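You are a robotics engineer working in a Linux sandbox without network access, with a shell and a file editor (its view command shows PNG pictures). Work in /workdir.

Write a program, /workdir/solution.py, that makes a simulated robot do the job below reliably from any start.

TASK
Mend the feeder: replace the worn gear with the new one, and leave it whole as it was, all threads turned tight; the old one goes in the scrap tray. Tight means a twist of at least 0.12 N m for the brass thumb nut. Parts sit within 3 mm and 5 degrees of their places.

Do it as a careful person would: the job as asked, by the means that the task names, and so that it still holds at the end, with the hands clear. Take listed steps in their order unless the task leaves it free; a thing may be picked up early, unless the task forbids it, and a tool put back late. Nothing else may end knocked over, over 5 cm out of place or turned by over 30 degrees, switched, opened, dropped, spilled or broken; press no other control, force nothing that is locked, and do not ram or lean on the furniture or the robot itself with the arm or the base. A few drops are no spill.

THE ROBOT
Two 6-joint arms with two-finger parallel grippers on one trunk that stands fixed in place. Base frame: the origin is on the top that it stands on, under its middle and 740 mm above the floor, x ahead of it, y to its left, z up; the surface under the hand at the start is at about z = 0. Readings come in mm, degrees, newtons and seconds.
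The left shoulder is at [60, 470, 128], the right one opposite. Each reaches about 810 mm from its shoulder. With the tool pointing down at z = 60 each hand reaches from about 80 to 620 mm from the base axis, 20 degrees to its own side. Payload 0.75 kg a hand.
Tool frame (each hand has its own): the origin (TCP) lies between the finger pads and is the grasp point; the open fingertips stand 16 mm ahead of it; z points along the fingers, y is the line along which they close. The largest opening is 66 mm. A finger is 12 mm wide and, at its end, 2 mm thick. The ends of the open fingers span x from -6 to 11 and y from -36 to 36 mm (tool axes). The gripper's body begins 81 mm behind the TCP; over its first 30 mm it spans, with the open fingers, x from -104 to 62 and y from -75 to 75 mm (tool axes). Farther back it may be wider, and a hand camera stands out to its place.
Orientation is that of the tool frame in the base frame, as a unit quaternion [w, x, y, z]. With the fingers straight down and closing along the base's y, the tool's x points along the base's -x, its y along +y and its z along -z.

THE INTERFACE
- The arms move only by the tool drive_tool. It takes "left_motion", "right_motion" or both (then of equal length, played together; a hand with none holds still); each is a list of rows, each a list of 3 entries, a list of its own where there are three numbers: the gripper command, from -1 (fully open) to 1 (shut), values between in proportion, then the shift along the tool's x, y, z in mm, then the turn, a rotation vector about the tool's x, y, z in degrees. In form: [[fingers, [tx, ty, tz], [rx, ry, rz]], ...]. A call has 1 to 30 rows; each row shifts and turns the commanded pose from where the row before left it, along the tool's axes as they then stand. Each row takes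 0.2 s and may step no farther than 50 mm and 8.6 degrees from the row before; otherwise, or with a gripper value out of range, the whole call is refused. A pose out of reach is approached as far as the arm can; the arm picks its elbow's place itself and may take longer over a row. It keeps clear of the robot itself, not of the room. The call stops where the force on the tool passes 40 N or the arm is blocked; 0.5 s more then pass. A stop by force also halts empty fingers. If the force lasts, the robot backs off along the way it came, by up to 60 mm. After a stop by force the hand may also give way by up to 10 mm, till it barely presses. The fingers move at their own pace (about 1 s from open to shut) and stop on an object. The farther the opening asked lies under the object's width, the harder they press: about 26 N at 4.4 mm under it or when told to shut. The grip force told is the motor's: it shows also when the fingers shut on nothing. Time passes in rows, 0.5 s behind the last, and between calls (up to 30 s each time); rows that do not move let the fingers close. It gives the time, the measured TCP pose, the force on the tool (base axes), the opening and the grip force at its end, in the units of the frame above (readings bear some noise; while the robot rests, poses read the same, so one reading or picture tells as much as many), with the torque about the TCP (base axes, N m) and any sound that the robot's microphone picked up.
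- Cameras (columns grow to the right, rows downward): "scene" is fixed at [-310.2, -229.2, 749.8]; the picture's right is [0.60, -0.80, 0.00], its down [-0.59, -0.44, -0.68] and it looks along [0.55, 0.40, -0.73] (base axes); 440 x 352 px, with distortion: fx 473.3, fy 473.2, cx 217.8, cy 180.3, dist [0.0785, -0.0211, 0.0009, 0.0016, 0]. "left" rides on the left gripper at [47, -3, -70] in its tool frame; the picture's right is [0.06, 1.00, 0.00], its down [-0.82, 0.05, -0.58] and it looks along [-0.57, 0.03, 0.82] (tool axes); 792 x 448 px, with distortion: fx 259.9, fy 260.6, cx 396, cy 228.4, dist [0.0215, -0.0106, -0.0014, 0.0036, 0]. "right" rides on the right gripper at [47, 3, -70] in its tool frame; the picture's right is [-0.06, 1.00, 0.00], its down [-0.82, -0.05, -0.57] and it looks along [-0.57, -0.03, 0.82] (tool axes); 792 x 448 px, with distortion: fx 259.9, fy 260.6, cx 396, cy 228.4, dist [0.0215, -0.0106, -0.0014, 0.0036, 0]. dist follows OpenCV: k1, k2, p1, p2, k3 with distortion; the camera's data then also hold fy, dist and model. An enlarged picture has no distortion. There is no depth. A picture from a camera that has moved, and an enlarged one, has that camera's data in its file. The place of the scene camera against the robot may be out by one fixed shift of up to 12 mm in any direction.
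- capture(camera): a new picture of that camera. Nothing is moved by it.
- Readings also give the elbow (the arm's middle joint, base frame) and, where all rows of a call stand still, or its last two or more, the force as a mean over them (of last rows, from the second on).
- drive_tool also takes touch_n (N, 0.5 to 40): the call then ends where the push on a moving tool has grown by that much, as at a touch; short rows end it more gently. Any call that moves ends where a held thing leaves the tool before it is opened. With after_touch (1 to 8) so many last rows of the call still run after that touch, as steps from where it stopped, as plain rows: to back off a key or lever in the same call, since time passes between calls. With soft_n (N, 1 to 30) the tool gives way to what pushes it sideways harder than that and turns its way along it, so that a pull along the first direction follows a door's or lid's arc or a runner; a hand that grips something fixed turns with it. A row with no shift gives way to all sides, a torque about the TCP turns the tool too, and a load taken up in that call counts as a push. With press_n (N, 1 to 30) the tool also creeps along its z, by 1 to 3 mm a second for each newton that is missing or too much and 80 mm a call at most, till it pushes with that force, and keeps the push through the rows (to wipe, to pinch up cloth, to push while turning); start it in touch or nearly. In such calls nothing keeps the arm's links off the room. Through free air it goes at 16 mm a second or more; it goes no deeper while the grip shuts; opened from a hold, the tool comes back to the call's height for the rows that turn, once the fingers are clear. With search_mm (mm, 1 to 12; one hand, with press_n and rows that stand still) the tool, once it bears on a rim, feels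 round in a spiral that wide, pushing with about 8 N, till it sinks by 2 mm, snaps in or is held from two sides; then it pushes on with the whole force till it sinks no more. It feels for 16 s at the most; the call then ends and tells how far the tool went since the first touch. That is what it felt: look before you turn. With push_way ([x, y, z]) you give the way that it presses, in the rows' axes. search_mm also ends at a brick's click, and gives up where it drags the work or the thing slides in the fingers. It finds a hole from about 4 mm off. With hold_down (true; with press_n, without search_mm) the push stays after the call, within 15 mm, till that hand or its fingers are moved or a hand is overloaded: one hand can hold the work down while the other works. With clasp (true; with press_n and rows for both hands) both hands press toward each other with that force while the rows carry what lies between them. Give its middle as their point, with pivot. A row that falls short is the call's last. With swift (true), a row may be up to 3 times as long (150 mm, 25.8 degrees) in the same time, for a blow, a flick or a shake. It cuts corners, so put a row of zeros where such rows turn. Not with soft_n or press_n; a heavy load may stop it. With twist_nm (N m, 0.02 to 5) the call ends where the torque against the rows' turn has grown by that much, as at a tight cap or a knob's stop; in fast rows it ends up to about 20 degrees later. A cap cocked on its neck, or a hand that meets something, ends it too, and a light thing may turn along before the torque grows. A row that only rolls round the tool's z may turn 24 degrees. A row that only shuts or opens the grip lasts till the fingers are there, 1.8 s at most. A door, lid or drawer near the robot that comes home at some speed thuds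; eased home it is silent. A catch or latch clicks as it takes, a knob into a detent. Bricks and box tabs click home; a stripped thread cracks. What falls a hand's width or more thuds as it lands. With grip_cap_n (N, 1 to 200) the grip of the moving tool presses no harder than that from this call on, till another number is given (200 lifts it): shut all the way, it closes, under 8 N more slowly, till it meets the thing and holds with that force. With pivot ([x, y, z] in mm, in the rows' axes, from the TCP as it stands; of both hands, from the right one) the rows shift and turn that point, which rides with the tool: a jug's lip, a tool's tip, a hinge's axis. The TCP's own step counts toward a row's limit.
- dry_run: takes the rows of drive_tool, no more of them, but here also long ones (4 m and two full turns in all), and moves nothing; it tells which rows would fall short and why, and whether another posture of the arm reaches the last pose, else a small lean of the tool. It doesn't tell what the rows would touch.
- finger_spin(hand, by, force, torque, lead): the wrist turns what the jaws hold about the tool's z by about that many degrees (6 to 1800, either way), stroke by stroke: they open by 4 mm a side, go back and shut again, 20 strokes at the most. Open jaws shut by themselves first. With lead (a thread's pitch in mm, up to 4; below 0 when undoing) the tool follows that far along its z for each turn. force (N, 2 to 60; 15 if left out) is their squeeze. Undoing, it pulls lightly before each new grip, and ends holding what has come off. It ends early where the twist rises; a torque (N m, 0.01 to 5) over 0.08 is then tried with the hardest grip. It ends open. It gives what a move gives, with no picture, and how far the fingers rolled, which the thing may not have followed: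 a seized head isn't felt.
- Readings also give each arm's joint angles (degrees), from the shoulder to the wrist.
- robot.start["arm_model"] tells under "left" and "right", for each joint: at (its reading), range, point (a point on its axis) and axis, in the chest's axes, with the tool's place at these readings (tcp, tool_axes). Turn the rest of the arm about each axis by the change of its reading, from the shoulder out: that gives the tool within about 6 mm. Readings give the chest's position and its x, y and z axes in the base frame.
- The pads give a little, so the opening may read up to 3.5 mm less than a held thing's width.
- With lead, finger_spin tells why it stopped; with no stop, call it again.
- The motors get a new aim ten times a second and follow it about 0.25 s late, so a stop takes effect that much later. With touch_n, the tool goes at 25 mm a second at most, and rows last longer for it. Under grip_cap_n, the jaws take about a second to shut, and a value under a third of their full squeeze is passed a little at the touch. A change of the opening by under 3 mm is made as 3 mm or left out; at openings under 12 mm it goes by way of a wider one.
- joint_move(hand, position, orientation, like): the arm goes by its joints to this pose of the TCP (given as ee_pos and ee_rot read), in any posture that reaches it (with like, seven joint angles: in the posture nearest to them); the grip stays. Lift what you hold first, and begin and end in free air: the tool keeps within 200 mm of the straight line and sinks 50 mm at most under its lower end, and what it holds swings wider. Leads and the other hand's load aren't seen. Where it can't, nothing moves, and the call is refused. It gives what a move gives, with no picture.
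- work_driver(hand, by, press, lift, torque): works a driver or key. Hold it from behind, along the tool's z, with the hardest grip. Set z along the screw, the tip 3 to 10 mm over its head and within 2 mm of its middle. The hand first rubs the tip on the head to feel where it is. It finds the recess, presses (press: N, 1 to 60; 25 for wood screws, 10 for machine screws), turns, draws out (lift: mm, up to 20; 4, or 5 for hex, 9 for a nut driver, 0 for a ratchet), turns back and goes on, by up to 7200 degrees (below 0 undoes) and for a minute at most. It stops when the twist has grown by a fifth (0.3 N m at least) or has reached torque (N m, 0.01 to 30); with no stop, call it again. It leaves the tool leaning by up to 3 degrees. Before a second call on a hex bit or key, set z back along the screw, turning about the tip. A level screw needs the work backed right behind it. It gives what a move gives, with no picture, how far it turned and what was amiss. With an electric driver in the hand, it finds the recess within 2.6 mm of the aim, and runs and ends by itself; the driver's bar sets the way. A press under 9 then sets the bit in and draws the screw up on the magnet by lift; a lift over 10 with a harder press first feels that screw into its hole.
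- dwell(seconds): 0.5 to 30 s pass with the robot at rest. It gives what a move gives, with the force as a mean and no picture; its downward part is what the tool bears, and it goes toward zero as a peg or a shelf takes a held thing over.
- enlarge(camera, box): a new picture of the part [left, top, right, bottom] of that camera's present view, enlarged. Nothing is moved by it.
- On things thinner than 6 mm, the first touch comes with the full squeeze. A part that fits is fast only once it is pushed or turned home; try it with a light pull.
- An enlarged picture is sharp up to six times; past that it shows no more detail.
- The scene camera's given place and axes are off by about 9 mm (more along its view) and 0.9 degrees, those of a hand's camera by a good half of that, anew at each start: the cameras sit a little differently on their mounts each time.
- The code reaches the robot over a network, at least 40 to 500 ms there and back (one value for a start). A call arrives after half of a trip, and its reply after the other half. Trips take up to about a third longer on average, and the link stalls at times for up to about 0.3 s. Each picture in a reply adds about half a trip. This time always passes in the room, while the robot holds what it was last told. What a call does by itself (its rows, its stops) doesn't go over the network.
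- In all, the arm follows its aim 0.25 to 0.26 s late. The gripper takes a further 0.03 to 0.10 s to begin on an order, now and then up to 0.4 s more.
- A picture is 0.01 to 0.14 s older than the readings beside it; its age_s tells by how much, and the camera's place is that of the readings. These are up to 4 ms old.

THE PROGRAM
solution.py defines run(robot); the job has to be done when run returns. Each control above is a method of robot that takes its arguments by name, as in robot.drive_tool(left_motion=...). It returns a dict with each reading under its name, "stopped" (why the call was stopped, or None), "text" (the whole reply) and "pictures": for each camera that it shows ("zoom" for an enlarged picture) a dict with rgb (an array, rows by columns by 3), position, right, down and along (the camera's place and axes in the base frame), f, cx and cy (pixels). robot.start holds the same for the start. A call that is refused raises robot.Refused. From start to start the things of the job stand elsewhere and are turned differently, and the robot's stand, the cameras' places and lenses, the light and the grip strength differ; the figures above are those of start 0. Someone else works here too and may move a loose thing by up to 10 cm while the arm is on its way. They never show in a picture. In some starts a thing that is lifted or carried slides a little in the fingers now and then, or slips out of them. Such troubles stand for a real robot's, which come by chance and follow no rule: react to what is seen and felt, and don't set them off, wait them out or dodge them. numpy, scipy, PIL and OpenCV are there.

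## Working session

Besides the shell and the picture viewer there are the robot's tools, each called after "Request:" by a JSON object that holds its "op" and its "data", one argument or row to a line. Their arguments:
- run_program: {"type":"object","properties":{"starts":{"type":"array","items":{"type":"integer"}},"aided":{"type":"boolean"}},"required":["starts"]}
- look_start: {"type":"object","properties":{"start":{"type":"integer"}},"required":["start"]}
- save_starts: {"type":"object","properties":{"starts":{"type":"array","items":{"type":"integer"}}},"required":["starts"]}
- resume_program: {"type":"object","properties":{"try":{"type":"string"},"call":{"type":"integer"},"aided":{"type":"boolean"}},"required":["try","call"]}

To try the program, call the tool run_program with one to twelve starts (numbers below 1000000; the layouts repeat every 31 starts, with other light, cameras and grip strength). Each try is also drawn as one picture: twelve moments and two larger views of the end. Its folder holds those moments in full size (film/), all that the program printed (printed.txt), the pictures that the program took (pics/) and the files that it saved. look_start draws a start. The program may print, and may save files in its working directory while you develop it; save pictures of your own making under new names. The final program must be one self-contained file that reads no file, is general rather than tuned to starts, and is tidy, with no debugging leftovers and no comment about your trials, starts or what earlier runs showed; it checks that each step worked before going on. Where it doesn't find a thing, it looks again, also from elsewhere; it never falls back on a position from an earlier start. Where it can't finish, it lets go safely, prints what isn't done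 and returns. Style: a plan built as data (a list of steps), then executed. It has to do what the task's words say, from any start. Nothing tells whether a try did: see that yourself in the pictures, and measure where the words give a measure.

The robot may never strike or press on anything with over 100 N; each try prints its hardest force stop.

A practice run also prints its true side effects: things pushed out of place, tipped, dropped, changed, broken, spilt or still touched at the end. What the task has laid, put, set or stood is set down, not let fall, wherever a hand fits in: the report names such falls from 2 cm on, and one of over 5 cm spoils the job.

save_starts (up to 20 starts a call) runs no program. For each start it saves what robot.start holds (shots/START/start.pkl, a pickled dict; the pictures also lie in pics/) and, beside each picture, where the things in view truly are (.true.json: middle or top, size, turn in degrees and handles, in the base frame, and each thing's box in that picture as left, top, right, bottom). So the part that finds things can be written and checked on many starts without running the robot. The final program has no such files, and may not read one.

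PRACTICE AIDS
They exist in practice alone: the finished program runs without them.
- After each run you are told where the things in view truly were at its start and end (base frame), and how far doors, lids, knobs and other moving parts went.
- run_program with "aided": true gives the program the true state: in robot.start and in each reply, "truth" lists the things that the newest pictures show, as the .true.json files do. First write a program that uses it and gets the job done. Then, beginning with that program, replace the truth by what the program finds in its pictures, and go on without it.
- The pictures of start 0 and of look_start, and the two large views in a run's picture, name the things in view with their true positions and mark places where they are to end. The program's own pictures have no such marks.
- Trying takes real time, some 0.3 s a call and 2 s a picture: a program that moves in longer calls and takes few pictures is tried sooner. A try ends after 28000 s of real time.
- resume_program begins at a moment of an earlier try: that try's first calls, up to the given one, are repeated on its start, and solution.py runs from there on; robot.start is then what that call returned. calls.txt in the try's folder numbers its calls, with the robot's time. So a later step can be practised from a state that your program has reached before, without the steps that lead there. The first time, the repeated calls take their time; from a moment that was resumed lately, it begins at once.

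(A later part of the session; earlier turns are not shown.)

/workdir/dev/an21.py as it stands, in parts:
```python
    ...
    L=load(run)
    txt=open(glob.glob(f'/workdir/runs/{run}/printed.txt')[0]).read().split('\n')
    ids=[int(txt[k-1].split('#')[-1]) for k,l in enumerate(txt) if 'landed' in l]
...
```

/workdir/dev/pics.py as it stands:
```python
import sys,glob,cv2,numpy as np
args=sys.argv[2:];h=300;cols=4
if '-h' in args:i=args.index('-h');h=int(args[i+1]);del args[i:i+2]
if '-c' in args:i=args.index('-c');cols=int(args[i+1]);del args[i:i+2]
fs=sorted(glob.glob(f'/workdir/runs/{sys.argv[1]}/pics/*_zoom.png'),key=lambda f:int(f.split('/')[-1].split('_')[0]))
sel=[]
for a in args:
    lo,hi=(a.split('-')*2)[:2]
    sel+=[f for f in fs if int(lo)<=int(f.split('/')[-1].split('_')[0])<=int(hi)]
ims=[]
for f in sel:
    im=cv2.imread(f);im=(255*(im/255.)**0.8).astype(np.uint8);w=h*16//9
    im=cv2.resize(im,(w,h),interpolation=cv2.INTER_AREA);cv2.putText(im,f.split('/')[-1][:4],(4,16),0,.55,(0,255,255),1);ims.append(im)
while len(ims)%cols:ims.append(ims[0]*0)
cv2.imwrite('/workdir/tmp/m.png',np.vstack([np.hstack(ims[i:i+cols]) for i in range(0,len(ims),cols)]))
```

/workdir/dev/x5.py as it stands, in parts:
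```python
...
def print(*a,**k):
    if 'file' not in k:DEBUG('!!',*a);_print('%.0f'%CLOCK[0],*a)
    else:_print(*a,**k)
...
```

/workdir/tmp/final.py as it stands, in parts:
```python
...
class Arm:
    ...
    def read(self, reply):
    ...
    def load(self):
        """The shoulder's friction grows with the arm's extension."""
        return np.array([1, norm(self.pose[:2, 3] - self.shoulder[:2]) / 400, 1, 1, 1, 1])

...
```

```bash
cd /workdir && cat src/c_view.py; nproc; free -g | head -2; df -h /workdir | tail -1
```

```text
# ---------------------------------------------------------------- fitting shapes to pictures

def tone(rgb):
    """Brightness and two colour contrasts, whose differences hardly depend on the light."""
    log = np.log(np.asarray(rgb, np.float32) + 14)
    return np.stack([log.mean(-1) * 0.6, log[..., 0] - log[..., 1], log[..., 1] - log[..., 2]], -1)


def expected_steps():
    """For each inner and outer material, the ways in which the tone may step across their edge."""
    steps = np.zeros((len(MATERIALS), len(MATERIALS), 4, 3), np.float32)
    for i, inner in enumerate(COLOURS.values()):
        for k, outer in enumerate(COLOURS.values()):
            ways = [unit(tone(b) - tone(a)) for a in inner for b in outer] if i != k else [(1, 0, 0), (-1, 0, 0)]
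            steps[i, k] = (ways * 4)[:4]
    return steps


STEPS = expected_steps()


class View:
    """A picture without distortion. Poses of things in it are given in the camera's frame."""

    def __init__(self, picture):
        self.rgb = picture["rgb"]
        self.f, self.centre = picture["f"], np.array([picture["cx"], picture["cy"]])
        if picture.get("dist") is not None:
            cx, cy = self.centre
            lens = np.array([[self.f, 0, cx], [0, picture["fy"], cy], [0, 0, 1]])
            ideal = np.array([[self.f, 0, cx], [0, self.f, cy], [0, 0, 1]])
            self.rgb = cv2.undistort(self.rgb, lens, np.array(picture["dist"], float), None, ideal)
        axes = np.array([picture["right"], picture["down"], picture["along"]]).T
        self.pose = frame(picture["position"], Rotation.from_matrix(axes).as_matrix())
        self.size = np.array(self.rgb.shape[1::-1])
        self.smooth = cv2.GaussianBlur(self.rgb.astype(np.float32), (0, 0), 0.9)
        self.coarse = {}

    def project(self, points):
        return self.f * points[..., :2] / np.maximum(points[..., 2:], 1.0) + self.centre

    def rays(self, pixels):
        flat = (np.asarray(pixels, float) - self.centre) / self.f
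        return np.concatenate([flat, np.ones_like(flat[..., :1])], -1)

    def inside(self, pixels, margin=0):
        return ((pixels >= margin) & (pixels <= self.size - 1 - margin)).all(-1)

    def colours(self, pixels):
        pixels = np.asarray(pixels, np.float32)
        return cv2.remap(self.smooth, pixels[..., 0], pixels[..., 1], cv2.INTER_LINEAR, None, cv2.BORDER_REPLICATE)

    def sharpness(self, pixels, reach):
        """The steepest step in brightness near these pixels; the edge of a shadow is soft."""
        light = cv2.GaussianBlur(tone(self.smooth)[..., 0], (0, 0), 1.0)
        steep = cv2.morphologyEx(light, cv2.MORPH_GRADIENT, np.ones((4, 4)))
        steep = cv2.dilate(steep, np.ones((2 * int(reach) + 1,) * 2))
        return cv2.remap(steep, *np.float32(np.moveaxis(pixels, -1, 0)), cv2.INTER_NEAREST)

    def ripple(self, lines, pose):
        """How much the brightness varies along most of these lines on a thing."""
        light = tone(self.colours(self.project(apply(pose, lines))))[..., 0]
        return np.percentile(np.abs(light - cv2.blur(light, (11, 1))).mean(1), 30)

    def cast(self, pixels, things):
        """Depth and material of what the (shape, pose) pairs show at these pixels."""
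        rays = self.rays(pixels)
        depth, material = np.full(len(rays), np.inf), np.zeros(len(rays), int)
        for shape, pose in things:
            d, m = shape.hit(inv(pose)[:3, 3], rays @ pose[:3, :3])
            material[d < depth] = m[d < depth]
            depth = np.minimum(d, depth)
        return depth, material

    def outline(self, shape, pose, others=()):
        """The shape's edge points that should show, each with its normal, tone steps and weight."""
        sight = unit(inv(pose)[:3, 3] - shape.points)
        facing0, facing1 = (sight * shape.n0).sum(1), (sight * shape.n1).sum(1)
        contour = (facing0 * facing1 < 0) & (shape.kind != 2)
        crease = (shape.kind == 1) & (facing0 > 0.1) & (facing1 > 0.1)
        keep = np.flatnonzero(contour | crease | ((shape.kind == 2) & (facing1 > 0.3)))
        outward = unit(np.cross(shape.tangents[keep], sight[keep]))
        away = shape.n0[keep] + contour[keep, None] * shape.n1[keep]
        outward *= np.sign((outward * away).sum(1))[:, None]
        points = shape.points[keep] + outward * shape.rounding[keep, None]
        seen = apply(pose, points)
        pixels = self.project(seen)
        ahead = unit(self.project(apply(pose, points + 0.1 * shape.tangents[keep])) - pixels)
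        normals = ahead[:, ::-1] * [1, -1]
        normals *= np.sign(((self.project(apply(pose, points + 0.1 * outward)) - pixels) * normals).sum(1))[:, None]
        gap = np.maximum(2.5, 0.45 * self.f / seen[:, 2:] * (0.8 + shape.rounding[keep, None] / 2))
        depth, material = self.cast(np.vstack([pixels - gap * normals, pixels + gap * normals]),
                                    [(shape, pose), *others])
        (inner_depth, outer_depth), (inner, outer) = np.split(depth, 2), np.split(material, 2)
        own, line = shape.material[keep], contour[keep]
        good = self.inside(pixels, 5) & (seen[:, 2] > 10) & (inner == own) & (inner_depth > seen[:, 2] - 6)
        good &= np.where(line, (outer != own) & (outer_depth > seen[:, 2] - 0.5), outer == own)
        outer = np.where(shape.kind[keep] == 2, MATERIALS.index("hole"), outer)
        slant = np.sqrt(1 - (shape.tangents[keep] * sight[keep]).sum(1) ** 2)
        weights = shape.weight[keep] * slant * np.where(crease[keep], 0.5, 1.0)
        return points[good], normals[good], STEPS[own[good], outer[good]], weights[good], keep[good]

    def find_edges(self, pixels, normals, steps, reach):
        """Offset along each normal of the likeliest edge within reach, and how clear it is (0 to 1)."""
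        n = int(np.ceil(reach)) + 4
        offsets = np.arange(-n, n + 1)
        line = pixels[:, None] + offsets[None, :, None] * normals[:, None]
        side = 1.5 * (normals[:, ::-1] * [1, -1])[:, None]
        profile = (self.colours(line - side) + self.colours(line) + self.colours(line + side)) / 3
        tones = tone(profile)
        change = tones[:, 2:] - tones[:, :-2]
        size = np.linalg.norm(change, axis=-1) + 1e-6
        along = np.einsum("nkc,nwc->nkw", change, steps).max(-1).clip(0)
        score = along * along / size
        peak = np.zeros(score.shape, bool)
        peak[:, 3:-3] = ((score >= np.roll(score, 1, 1)) & (score >= np.roll(score, -1, 1)))[:, 3:-3]
        merit = peak * score / (score + 0.12) * np.exp(-0.5 * (offsets[1:-1] / reach) ** 2)
        rows, best = np.arange(len(pixels)), merit.argmax(1).clip(3, 2 * n - 5)
        window = profile[rows[:, None], best[:, None] + np.arange(-2, 5)]
        rise = np.einsum("nkc,nc->nk", np.diff(window, axis=1), unit(window[:, 5] - window[:, 1])).clip(0)
        rise = (rise - 0.3 * rise.max(1, keepdims=True)).clip(0) + 1e-6
        found = offsets[best + 1] + rise @ np.arange(-2.5, 3) / rise.sum(1)
        return found, (peak[rows, best] * (score[rows, best] - 0.015) / 0.05).clip(0, 1)

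    def fit(self, shape, pose, spread, others=(), reaches=(12, 8, 5, 3, 2.5), prior=None, about=np.eye(4)):
        """Refine a pose to the edges; spread says how far off it may be along and about the axes of "about".

        Returns the pose, the share of the outline that lies on edges, and the pose's covariance."""
        prior = pose if prior is None else prior
        carry = np.kron(np.eye(2), about[:3, :3].T)
        carry[:3, 3:] = np.radians(about[:3, :3].T @ np.cross(np.eye(3), about[:3, 3]).T)
        stiffness = carry.T @ np.diag(1 / np.asarray(spread, float) ** 2) @ carry
        share, information = 0.0, stiffness
        for reach in reaches:
            points, normals, steps, weights, _ = self.outline(shape, pose, others)
            if len(points) < 8:
                return pose, 0.0, np.linalg.inv(stiffness)
            pixels = self.project(apply(pose, points))
            found, clear = self.find_edges(pixels, normals, steps, reach)
            targets = pixels + found[:, None] * normals
            for width in np.geomspace(reach * 0.6, max(0.7, reach * 0.2), 5):
                seen = apply(pose, points)
                misses = ((targets - self.project(seen)) * normals).sum(1)
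                pull = np.c_[normals, -(normals * seen[:, :2]).sum(1) / seen[:, 2]] * self.f / seen[:, 2:]
                pull = pull @ pose[:3, :3]
                jacobian = np.c_[pull, np.radians(np.cross(points, pull))]
                trust = weights * clear / (1 + (misses / width) ** 2) ** 2 / (2.5 * width) ** 2
                information = jacobian.T @ (jacobian * trust[:, None]) + stiffness
                gradient = jacobian.T @ (trust * misses) + stiffness @ twist(inv(pose) @ prior)
                pose = pose @ untwist(np.linalg.solve(information, gradient))
            share = float((weights * (clear > 0.3) * (np.abs(misses) < 1.5)).sum() / weights.sum())
        return pose, share, np.linalg.inv(information)

    def edge_map(self, cell, sector, ways):
        """On a coarse grid, how clearly (0 to 255) the tone steps in one of these ways towards one of 16 directions."""
        if cell not in self.coarse:
            tones = cv2.GaussianBlur(tone(self.smooth), (0, 0), 0.6 * cell)[::cell, ::cell]
            self.coarse[cell] = np.gradient(tones, axis=(1, 0))
        key = cell, sector, ways.tobytes()
        if key not in self.coarse:
            dx, dy = self.coarse[cell]
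            c, s = np.float32([np.cos(sector * np.pi / 8), np.sin(sector * np.pi / 8)])
            across = np.max(cv2.split(cv2.transform(c * dx + s * dy, ways)), 0)
            lengthwise = np.sqrt(cv2.transform((c * dy - s * dx) ** 2, np.ones((1, 3))))
            self.coarse[key] = (2550 * (across - 0.7 * lengthwise)).clip(0, 255).astype(np.uint8)
        return self.coarse[key]

    def sweep(self, shape, poses, reach, others=(), cell=3):
        """Try each pose at all shifts in the picture up to reach; gives (score, pose), best first."""
        n, results = int(reach / cell) + 1, []
        for pose in poses:
            points, normals, steps, weights, _ = self.outline(shape, pose, others)
            if len(points) < 8:
                continue
            stride = max(1, len(points) // 150)
            cells = np.round(self.project(apply(pose, points)) / cell).astype(int)
            sectors = np.round(np.arctan2(normals[:, 1], normals[:, 0]) * 8 / np.pi).astype(int) % 16
            votes = np.zeros((2 * n + 1, 2 * n + 1), np.float32)
            for (u, v), sector, ways, weight in zip(*(a[::stride] for a in (cells, sectors, steps, weights))):
                window = self.edge_map(cell, sector, ways)[max(0, v - n):v + n + 1, max(0, u - n):u + n + 1]
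                top, left = max(0, n - v), max(0, n - u)
                votes[top:top + window.shape[0], left:left + window.shape[1]] += np.float32(weight / 255) * window
            v, u = np.unravel_index(votes.argmax(), votes.shape)
            middle = apply(pose, points).mean(0)
            moved = self.rays(self.project(middle) + cell * (np.array([u, v]) - n)) * middle[2]
            results.append((votes[v, u] / weights[::stride].sum(), shift(*(moved - middle)) @ pose))
        return sorted(results, key=lambda r: -r[0])

    def locate(self, shape, guesses, slack, spread, others=(), about=np.eye(4), keep=2):
        """The best fit from guesses that may be off by slack (mm) across the line of sight."""
        scale = self.f / max(30, apply(guesses[0], shape.middle)[2])
        cell = int(np.clip(scale * shape.size / 70, 2, 6))
        starts = [pose for _, pose in self.sweep(shape, guesses, slack * scale, others, cell)[:keep]]
        reaches = [*np.geomspace(4 * cell, 3, 4), 2.5]
        fits = [self.fit(shape, pose, spread, others, reaches, about=about) for pose in starts or guesses[:1]]
        return max(fits, key=lambda fit: fit[1])
2
               total        used        free      shared  buff/cache   available
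Mem:               3           0           3           0           0           3
/dev/vda        252G  9.4G   72G  12% /
```

```bash
cd /workdir && cat dev/xl.py; echo -----; cat dev/x10.py; echo ----; cat dev/x9.py; echo; cat dev/build.py; ls runs | tail -50 | tr '\n' ' '; grep -h "DROP" runs/*/debug.txt | awk '{print $4}' | sort | uniq -c
```

```text
import numpy as np, time, pickle
from scipy.spatial.transform import Rotation as Rot
np.set_printoptions(precision=2,suppress=True,linewidth=200)
def T_(R,p):
    T=np.eye(4);T[:3,:3]=R;T[:3,3]=p;return T
def pose(r,h):
    q=r[h+'_ee_rot'];return T_(Rot.from_quat([q[1],q[2],q[3],q[0]]).as_matrix(),r[h+'_ee_pos'])
DOWN=np.diag([-1.,1,-1])
def rot(ax,a):return Rot.from_euler(ax,a,degrees=True).as_matrix()
IDX=[0,1,3,4,5,6]
class Kin:
    def __init__(s,start,h):
        m=start['arm_model'][h]
        s.at=np.array(m['at'])[IDX];s.pt=np.array(m['point'])[IDX];s.ax=np.array(m['axis'])[IDX]
        s.ax/=np.linalg.norm(s.ax,axis=1)[:,None]
        s.T0=T_(Rot.from_matrix(np.array(m['tool_axes']).T).as_matrix(),m['tcp'])
        s.C=T_(np.eye(3),[0,0,128.])
    def fk(s,q,jac=False):
        T=s.C.copy();A=[];P=[]
        for i in range(6):
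            A.append(T[:3,:3]@s.ax[i]);P.append(T[:3,:3]@s.pt[i]+T[:3,3])
            R=Rot.from_rotvec(s.ax[i]*np.radians(q[i]-s.at[i])).as_matrix()
            T=T@T_(R,s.pt[i]-R@s.pt[i])
        T=T@s.T0
        if not jac:return T
        A=np.array(A);P=np.array(P)
        return T,np.vstack([np.cross(A,T[:3,3]-P).T*np.pi/180,A.T])
    def ik(s,T,q):
        q=np.array(q,float)
        for _ in range(30):
            Tq,J=s.fk(q,True)
            e=np.r_[T[:3,3]-Tq[:3,3],Rot.from_matrix(T[:3,:3]@Tq[:3,:3].T).as_rotvec(degrees=True)]
            d=np.linalg.solve(J,e);q+=d*min(1,20/np.abs(d).max())
            if np.abs(d).max()<1e-5:break
        return q
class X:
    def __init__(s,robot,h,log):
        s.r=robot;s.h=h;s.k=Kin(robot.start,h);s.cmd=pose(robot.start,h);s.last=robot.start;s.g=-1;s.log=log
    def q(s):return np.array(s.last[s.h+'_joint angles'])[IDX]
    def play(s,Ts,**k):
        for i in range(0,len(Ts),30):
            rows=[]
            for T in Ts[i:i+30]:
                D=np.linalg.inv(s.cmd)@T;s.cmd=T
                rows.append([s.g,D[:3,3].tolist(),Rot.from_matrix(D[:3,:3]).as_rotvec(degrees=True).tolist()])
            s.last=s.r.drive_tool(**{s.h+'_motion':rows},**k)
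            s.log.append(dict(kind='move',h=s.h,cmd=s.cmd.copy(),r={k:v for k,v in s.last.items() if k!='text'}))
            if s.last['stopped']:print('STOP',s.last['stopped'])
        return s.last
    def line(s,T1,step=30,T0=None):
        T0=s.cmd if T0 is None else T0
        rv=Rot.from_matrix(T0[:3,:3].T@T1[:3,:3]).as_rotvec(degrees=True);d=T1[:3,3]-T0[:3,3]
        n=int(max(1,np.ceil(np.linalg.norm(d)/step),np.ceil(np.linalg.norm(rv)/8)))
        return [T_(T0[:3,:3]@Rot.from_rotvec(rv*i/n,degrees=True).as_matrix(),T0[:3,3]+d*i/n) for i in range(1,n+1)]
    def go(s,T1,step=30,hold=0,**k):return s.play(s.line(T1,step)+[T1]*hold,**k)
    def snap(s,box=None,tag=''):
        r=s.r.capture(camera=s.h) if box is None else s.r.enlarge(camera=s.h,box=box)
        p=dict(r['pictures'][s.h if box is None else 'zoom'])
        s.log.append(dict(kind='pic',h=s.h,tag=tag,pic=p,cmd=s.cmd.copy(),truth=r.get('truth'),r={k:v for k,v in s.last.items() if k!='text'}))
        return p
def qfuse(k,r,h):
    from scipy.optimize import least_squares
    q0=np.array(r[h+'_joint angles'])[IDX];Tm=pose(r,h)
    q=q0.copy()
    for _ in range(2):
        T,J=k.fk(q,True)
        e=np.r_[Tm[:3,3]-T[:3,3],Rot.from_matrix(Tm[:3,:3]@T[:3,:3].T).as_rotvec(degrees=True)]
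        W=np.r_[[1/.1]*3,[1/.04]*3]
        q=q+np.linalg.lstsq(np.vstack([J*W[:,None],np.eye(6)/.04]),np.r_[e*W,(q0-q)/.04],rcond=None)[0]
    return q
-----
def run(robot):
  spy,job,first=begin(robot)
  try:
    for a in (22,-24):
        h=heading(job.feeder.pose);job.feeder.found_at=job.feeder.pose@turn(z=a)
        print(job.carry_out(Job.straighten,'cover'),'asked',a,'turned',heading(job.feeder.pose)-h)
        job.withdraw()
  except Exception:
    print(traceback.format_exc()[-700:])
  finally:finish()
----
def run(robot):
    z=[-1,[0,0,0],[0,0,0]]
    r=robot.drive_tool(right_motion=[[-1,[0,0,20],[0,0,0]],z,z,z]);print(r['text']);print(list(r))
    for n in (1,2,4):
        a=[robot.drive_tool(right_motion=[[-1,[0,0,.01],[0,0,0]]]+[z]*(n if n>1 else 0)) for _ in range(8)]
        for k in a[0]:
            if 'right' in k and ('force' in k or 'torque' in k) and 'grip' not in k:print(n,k,np.std([x[k] for x in a],0),np.mean([x[k] for x in a],0))
    a=[robot.dwell(seconds=1) for _ in range(8)];print(np.std([x['right_force'] for x in a],0))

import glob,sys
parts=sorted(glob.glob('/workdir/src/*.py'))
s=''.join(open(f).read() for f in parts)
for extra in sys.argv[1:]:s+='\n\n'+open(extra).read()
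open('/workdir/solution.py','w').write(s)
042_start72 042_start73 042_start74 042_start75 042_start76 042_start77 042_start78 042_start79 042_start80 043_start63 043_start67 043_start71 044_start72 044_start73 044_start74 044_start75 044_start76 044_start77 044_start78 044_start79 044_start80 044_start81 044_start82 044_start83 045_start75 045_start84 045_start85 045_start86 045_start87 045_start88 045_start90 045_start91 045_start92 045_start93 045_start94 045_start95 046_start85 046_start96 047_start100 047_start101 047_start102 047_start103 047_start104 047_start105 047_start106 047_start107 047_start108 047_start97 047_start98 047_start99       4 cover
      6 first
      6 lever
      1 new
      1 second
      3 worn
```

```bash
cd /workdir && grep -H "slipped" runs/*/printed.txt | sed 's/runs\///;s/\/printed.txt//' | while read l; do r=${l%%:*}; d=$(grep -c DROP runs/$r/debug.txt 2>/dev/null); echo "$l  drops=$d"; done | grep -v "drops=[1-9]"; for r in 045_start85 045_start91 045_start94; do echo $r; grep -n -B6 -A14 "slipped" runs/$r/debug.txt | cut -c1-190 | grep -v overview; done
```

```text
029_start49:656 Trouble: the lever slipped out of the fingers.  drops=0
031_start44:468 Trouble: the lever slipped out of the fingers.  drops=0
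031_start57:290 Trouble: the first nut slipped out of the fingers.  drops=0
033_start23:245 Trouble: the first nut slipped out of the fingers.  drops=0
045_start85:509 Trouble: the lever slipped out of the fingers.  drops=0
045_start91:408 Trouble: the second nut slipped out of the fingers.  drops=0
045_start94:522 Trouble: the cover slipped out of the fingers.  drops=0
047_start104:Trouble: the second nut slipped out of the fingers.  drops=
047_start106:Trouble: the lever slipped out of the fingers.  drops=
045_start85
145-500   take lever [ 0.89 -0.18 -0.04 -0.17  0.1   0.55] 6.70
146-502   opening 10.10
147-506   in hand lever 0.92 [-0.28  0.07 -0.2   0.07 -0.6   2.16] #68
148-506   place lever 5.69 (array([ 216., -120.]), np.float64(150.0))
149-509     TEXT heard: thud | stopped in row 5 (right hand): the held thing left the tool; the commanded pose is now the measured one
150-509     STOPPED stopped in row 5 (right hand): the held thing left the tool; the commanded pose is now the measured one [220.23 -28.7  167.37]
151:509 !! Trouble: the lever slipped out of the fingers.
158-544   sighting lever 0.75 [289.97 -99.37   6.23] 173.17 57.08
159-544   sighting lever 0.65 [296.01 -59.06   5.11] 172.90 56.97
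160-556   identify lever [   0.27    0.21    0.39    0.36    0.36    0.39    0.36    0.37  -77.16 -114.51  -39.19  -51.96  -48.16  -38.83  -52.94  -51.45] [298.15 -37.75   6.01] 89.98 #75
161-561   identify lever [   0.25    0.6     0.7     0.7     0.36    0.36    0.38    0.38 -104.18   40.39   44.4    44.4   -57.13  -57.13  -47.45  -47.45] [293.53 -68.44   6.7 ] 57.00 #76
162-572   feeder 25 0.99 [ 5.35  6.72 -0.85 -0.03  0.04  1.29] at [205.51  10.73  -0.86] #77
045_start91
110-391   pulled [   0.     -0.23   10.19    3.34    1.43 -167.26] -2.60 
111-398   in hand second nut 0.83 [-0.03 -0.01  0.09 -0.09 -0.64  0.  ] #56
112-400 == step 5 set_aside ('second nut',) call 193
113-400   place second nut 5.58 (array([120., 180.]), np.float64(-90.00000000000001))
114-408     TEXT heard: thud | stopped in row 28 (left hand): the held thing left the tool; the commanded pose is now the measured one
115-408     STOPPED stopped in row 28 (left hand): the held thing left the tool; the commanded pose is now the measured one [119.28 177.68 156.34]
116:408 !! Trouble: the second nut slipped out of the fingers.
123-439   sighting second nut 0.93 [164.73 164.11  -2.72] 1.12 1.77
124-439   sighting second nut 0.61 [393.84 170.28   0.66] 0.06 0.25
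125-439   sighting second nut 0.58 [340.36 -19.51   0.12] -0.04 0.17
126-454   identify second nut [  0.82   0.82   0.51   0.51   0.44   0.44 123.03 123.03   3.84   3.84 -23.27 -23.27] [165.86 163.19  -4.5 ] 1.24 #63
127-454   second nut 3 0.81 [ 0.12 -0.21 -0.29  0.65  0.07  1.43] at [165.97 162.98  -4.79] #64
128-459   second nut 10 0.84 [-0.43 -0.06  0.16  0.59 -0.12  1.5 ] at [165.54 162.92  -4.63] #65
129-459   mark 32.65
130-463 == step 6 set_aside ('cover',) call 216
045_start94
146-514   place cover 10.19 (array([ 204., -228.]), np.float64(-90.00000000000001))
147-519     TEXT heard: thud
148-519   room 22.40 #71
149-519   in hand cover 0.12 [ 0.47 -0.03  0.34  0.02  0.39 -0.08] #72
150-522     TEXT stopped in row 1 (right hand): the held thing left the tool; the commanded pose is now the measured one
151-522     STOPPED stopped in row 1 (right hand): the held thing left the tool; the commanded pose is now the measured one [ 203.52 -225.32  103.05]
152:522 !! Trouble: the cover slipped out of the fingers.
159-560   sighting cover 0.98 [ 205.92 -241.04   -6.42] 99.05 0.58
160-560   sighting cover 0.65 [301.03 -59.26  10.14] 86.71 1.63
161-560   sighting cover 0.64 [268.15 -37.8   -3.37] 94.82 0.44
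162-560   sighting cover 0.61 [259.87 -97.41   2.85] 86.11 0.11
163-560   sighting cover 0.60 [ 261.05 -125.39   -0.25] 86.31 0.06
164-560   sighting cover 0.55 [246.03 245.71   0.7 ] 94.77 0.11
165-572   identify cover [  0.99   0.99   0.41   0.31 262.56 262.56 -43.76 -93.01] [ 204.42 -226.39   -3.51] 3.92 #79
166-572   cover 3 0.99 [-0.01  0.11  0.05 -0.85 -1.34  0.01] at [ 204.31 -226.42   -3.46] #80
```

```bash
cd /workdir && cat > dev/lev.py <<'EOF'
import glob,pickle,re,numpy as np
np.set_printoptions(precision=2,suppress=True,linewidth=200)
for d in sorted(glob.glob('/workdir/runs/0[2-4]*/debug.txt')):
    t=open(d).read()
    m=re.search(r'take lever (\[.*?\]) (\S+)\n\d+\s+opening (\S+)\n(?:.*\n){0,3}?\d+\s+in hand lever (\S+) (\[.*?\]) #(\d+)',t)
    if not m or 'DROP' in t:continue
    try:L=pickle.load(open(d.replace('debug.txt','log.pkl'),'rb'))
    except Exception:continue
    e=L[int(m[6])];loc=e['cam']@e['T']
    print(d.split('/')[-2],e['h'][0],'push',m[2],'open',m[3],'tail->x %.0f'%-loc[0,1],'bore',loc[:3,3],'SLIP' if 'lever slipped' in t else '')
EOF
python3 dev/lev.py
```

```text
041_start54 r push 4.50 open 11.40 tail->x 1 bore [ 0.69  0.06 28.87] 
041_start59 r push -0.60 open 11.10 tail->x -1 bore [ 4.67 -0.08 29.3 ] 
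041_start62 l push -0.80 open 11.20 tail->x 1 bore [ 0.72  0.1  28.56] 
041_start63 r push 3.80 open 11.20 tail->x -1 bore [ 5.26 -0.1  27.16] 
041_start64 r push -4.50 open 10.80 tail->x 1 bore [ 0.85  0.14 30.99] 
041_start65 l push -0.20 open 11.20 tail->x -1 bore [ 4.37  0.05 28.92] 
041_start66 l push -3.80 open 11.00 tail->x 1 bore [-0.37  0.22 30.34] 
041_start67 r push 3.40 open 11.20 tail->x 1 bore [ 1.06  0.09 28.86] 
041_start68 l push -2.70 open 11.40 tail->x 1 bore [ 0.72  0.01 28.38] 
041_start69 r push -1.60 open 11.30 tail->x -1 bore [ 5.5  -0.   28.73] 
041_start70 r push -0.10 open 11.10 tail->x -1 bore [ 4.37 -0.07 29.96] 
041_start71 l push 2.70 open 11.10 tail->x -1 bore [ 6.32 -0.04 28.27] 
043_start63 r push -1.10 open 11.20 tail->x -1 bore [ 4.87 -0.16 28.81] 
043_start67 r push 0.00 open 11.20 tail->x 1 bore [ 0.63  0.05 27.59] 
043_start71 l push -6.40 open 11.40 tail->x -1 bore [ 5.26 -0.12 29.76] 
044_start72 l push -1.50 open 11.10 tail->x 1 bore [ 0.44  0.05 30.03] 
044_start73 l push -2.60 open 11.20 tail->x -1 bore [ 4.54  0.01 29.19] 
044_start74 l push -1.40 open 11.50 tail->x -1 bore [ 5.27 -0.11 30.01] 
044_start75 r push -0.20 open 11.20 tail->x 1 bore [ 0.26  0.04 27.58] 
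044_start76 l push -1.10 open 11.20 tail->x -1 bore [ 5.02 -0.1  28.23] 
044_start77 l push -0.80 open 11.20 tail->x -1 bore [ 4.73 -0.03 28.94] 
044_start78 r push -1.10 open 11.20 tail->x -1 bore [ 5.46 -0.17 29.  ] 
044_start79 r push -0.50 open 11.20 tail->x -1 bore [ 4.74 -0.06 29.73] 
044_start80 l push -0.40 open 11.10 tail->x 1 bore [ 0.26  0.13 28.83] 
044_start81 r push -1.70 open 10.90 tail->x 1 bore [-0.34  0.   29.  ] 
044_start82 l push -3.60 open 11.20 tail->x 1 bore [-0.33  0.13 29.86] 
044_start83 l push -3.40 open 11.20 tail->x 1 bore [ 0.1   0.06 29.89] 
045_start75 r push -1.70 open 11.20 tail->x 1 bore [ 0.56  0.01 28.67] 
045_start84 l push 2.90 open 11.20 tail->x -1 bore [ 4.63 -0.06 28.03] 
045_start85 r push 6.70 open 10.10 tail->x -1 bore [-8.02 -0.24 27.92] SLIP
045_start86 l push 3.70 open 11.20 tail->x -1 bore [ 5.06 -0.02 28.18] 
045_start87 r push -0.80 open 11.10 tail->x -1 bore [ 4.7  -0.1  28.28] 
045_start88 l push -1.50 open 11.20 tail->x -1 bore [ 4.84 -0.03 30.17] 
045_start90 r push -1.60 open 11.20 tail->x -1 bore [ 4.43 -0.06 29.03] 
045_start91 l push -2.30 open 11.40 tail->x 1 bore [ 0.63  0.07 29.14] 
045_start92 r push -1.30 open 11.00 tail->x 1 bore [-0.12 -0.   28.58] 
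045_start93 l push -2.20 open 11.20 tail->x 1 bore [ 0.48  0.08 29.91] 
045_start94 r push -0.10 open 11.10 tail->x -1 bore [ 5.24 -0.12 29.46] 
045_start95 r push 0.40 open 11.20 tail->x 1 bore [-0.73 -0.01 26.76] 
046_start85 r push -2.10 open 11.20 tail->x 1 bore [-0.09  0.03 29.34] 
046_start96 l push -0.60 open 11.40 tail->x -1 bore [ 3.99 -0.14 29.29] 
```

```bash
cd /workdir && grep -E " t(49[0-9]|50[0-9])\." runs/045_start85/trace.txt | cut -c1-230; sed -n 136,148p runs/045_start85/debug.txt | cut -c1-200; python3 dev/pics.py 047_start106 353-367 -h 330 -c 2
```

```text
252 t490.1 r n2 g0.30 [2.3, 0.5, 0.0, -0.1, 0.4, 0.5] p[222.6, -3.4, 83.8] q[72.1, 29.6, 75.1, -3.4, 74.2, -103.1] F[-1.2, 1.3, 6.3] T[0.11, 0.15, -0.05] w23.5/0 
253 t491.4 r n2 g0.30 [1.3, 0.2, 0.0, 0.0, 0.1, 0.3] p[222.8, -3.3, 83.8] q[72.2, 29.6, 75.1, -3.7, 74.1, -102.4] F[0.0, 8.0, 10.9] T[-0.4, 0.3, -0.07] w23.5/1 
254 t492.6 r n2 g0.30 [0.1, 0.1, 0.1, 0.1, -0.4, -0.1] p[222.7, -3.4, 83.8] q[72.1, 29.6, 75.2, -3.5, 74.1, -102.7] F[0.8, 7.3, 9.6] T[-0.42, 0.11, -0.06] w23.5/1 
255 t494.0 r n2 g0.30 [1.4, 0.2, 0.1, 0.0, 0.1, -0.0] p[222.7, -3.3, 83.8] q[72.1, 29.5, 75.2, -3.5, 74.0, -102.8] F[0.0, 4.9, 10.9] T[-0.43, 0.13, -0.07] w23.8/1 
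256 t495.2 r n2 g0.30 [1.5, 0.4, 0.1, -0.0, 0.1, 0.0] p[222.7, -3.3, 83.8] q[72.1, 29.5, 75.3, -3.4, 73.9, -102.9] F[0.2, 7.1, 11.7] T[-0.43, 0.12, -0.05] w23.8/2 
257 t496.5 r n2 g0.30 [1.5, 0.4, 0.0, -0.1, 0.2, 0.2] p[222.7, -3.4, 83.9] q[72.1, 29.5, 75.3, -3.4, 73.9, -103.0] F[-1.3, 4.9, 10.2] T[-0.37, 0.09, -0.09] w23.5/1 
258 t497.8 r n2 g0.30 [1.2, 0.1, 0.0, 0.0, 0.1, 0.4] p[222.7, -3.4, 83.8] q[72.1, 29.5, 75.3, -3.3, 73.9, -103.0] F[-1.1, 7.4, 10.6] T[-0.37, 0.32, -0.05] w23.5/1 
259 t499.1 r n2 g0.30 [1.2, 0.2, 0.0, 0.0, 0.2, 0.2] p[222.7, -3.4, 83.9] q[72.1, 29.4, 75.4, -3.3, 73.8, -102.9] F[-0.8, 8.1, 10.7] T[-0.37, 0.27, -0.07] w23.5/1 
260 t500.4 r n2 g0.30 [1.2, 0.1, 0.0, -0.0, 0.2, 0.1] p[222.9, -3.5, 84.0] q[72.1, 29.4, 75.4, -3.6, 73.8, -102.2] F[-3.3, 1.0, 6.7] T[0.07, 0.18, -0.08] w23.5/1 
261 t501.6 r n1 g1.00 [0.0, 0.0, 0.0, 0.0, 0.0, 0.0] p[236.4, -6.1, 83.5] q[70.8, 29.5, 75.5, -4.2, 73.0, -102.5] F[1.1, 0.8, 3.6] T[0.2, 0.03, 0.0] w10.1/32 
262 t504.5 r n10 g1.00 [3.8, -3.7, -42.8, 1.9, 0.5, 0.2] p[236.2, -8.0, 107.4] q[70.8, 28.5, 72.3, -4.2, 78.1, -102.7] F[-0.4, 1.0, -6.6] T[0.21, -0.14, 0.03] w10.1/33 
263 t505.9 r n3 g1.00 [0.9, 1.2, -20.0, -0.4, -0.1, 0.1] p[235.7, -9.2, 128.5] q[70.8, 27.7, 69.7, -4.2, 81.7, -102.9] F[-0.3, -0.2, -4.5] T[0.2, -0.13, 0.03] w10.1/33 
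265 t509.2 r n20 g1.00 [85.5, 68.1, 45.4, -0.2, 1.1, 110.8] p[233.4, -27.9, 164.5] q[70.2, 22.6, 70.9, -3.8, 85.1, -85.3] F[-2.0, -3.5, -2.5] T[0.23, 0.01, 0.01] w0.0/24 stopped in row 5 (right hand): the held thing left the tool;
457     lower [96.88 73.51 25.73] 3.40
458     lower [96.79 73.92 24.21] 9.20
459     lower [96.98 73.43 23.47] 15.10
459   down cover [96.26 74.52 -0.79] 0.59
464   cover 5 0.81 [-0.42  0.43 -0.9  -0.04  0.49 -0.25] at [96.55 74.96 -1.25] #65
466 == step 7 set_aside ('lever',) call 240
466   grip cost 10.64 slant 0.00 rest 0 to False room 1.95
478   feeder 25 0.92 [-8.31 -2.75  0.96  0.52  0.39 -2.58] at [201.84  19.28   0.96] #66
485   feeder 0 0.92 [ 0.23 -0.2  -0.56 -0.18  0.02 -0.13] at [199.02  16.94  -0.56] #67
500   take lever [ 0.89 -0.18 -0.04 -0.17  0.1   0.55] 6.70
502   opening 10.10
506   in hand lever 0.92 [-0.28  0.07 -0.2   0.07 -0.6   2.16] #68
506   place lever 5.69 (array([ 216., -120.]), np.float64(150.0))
```

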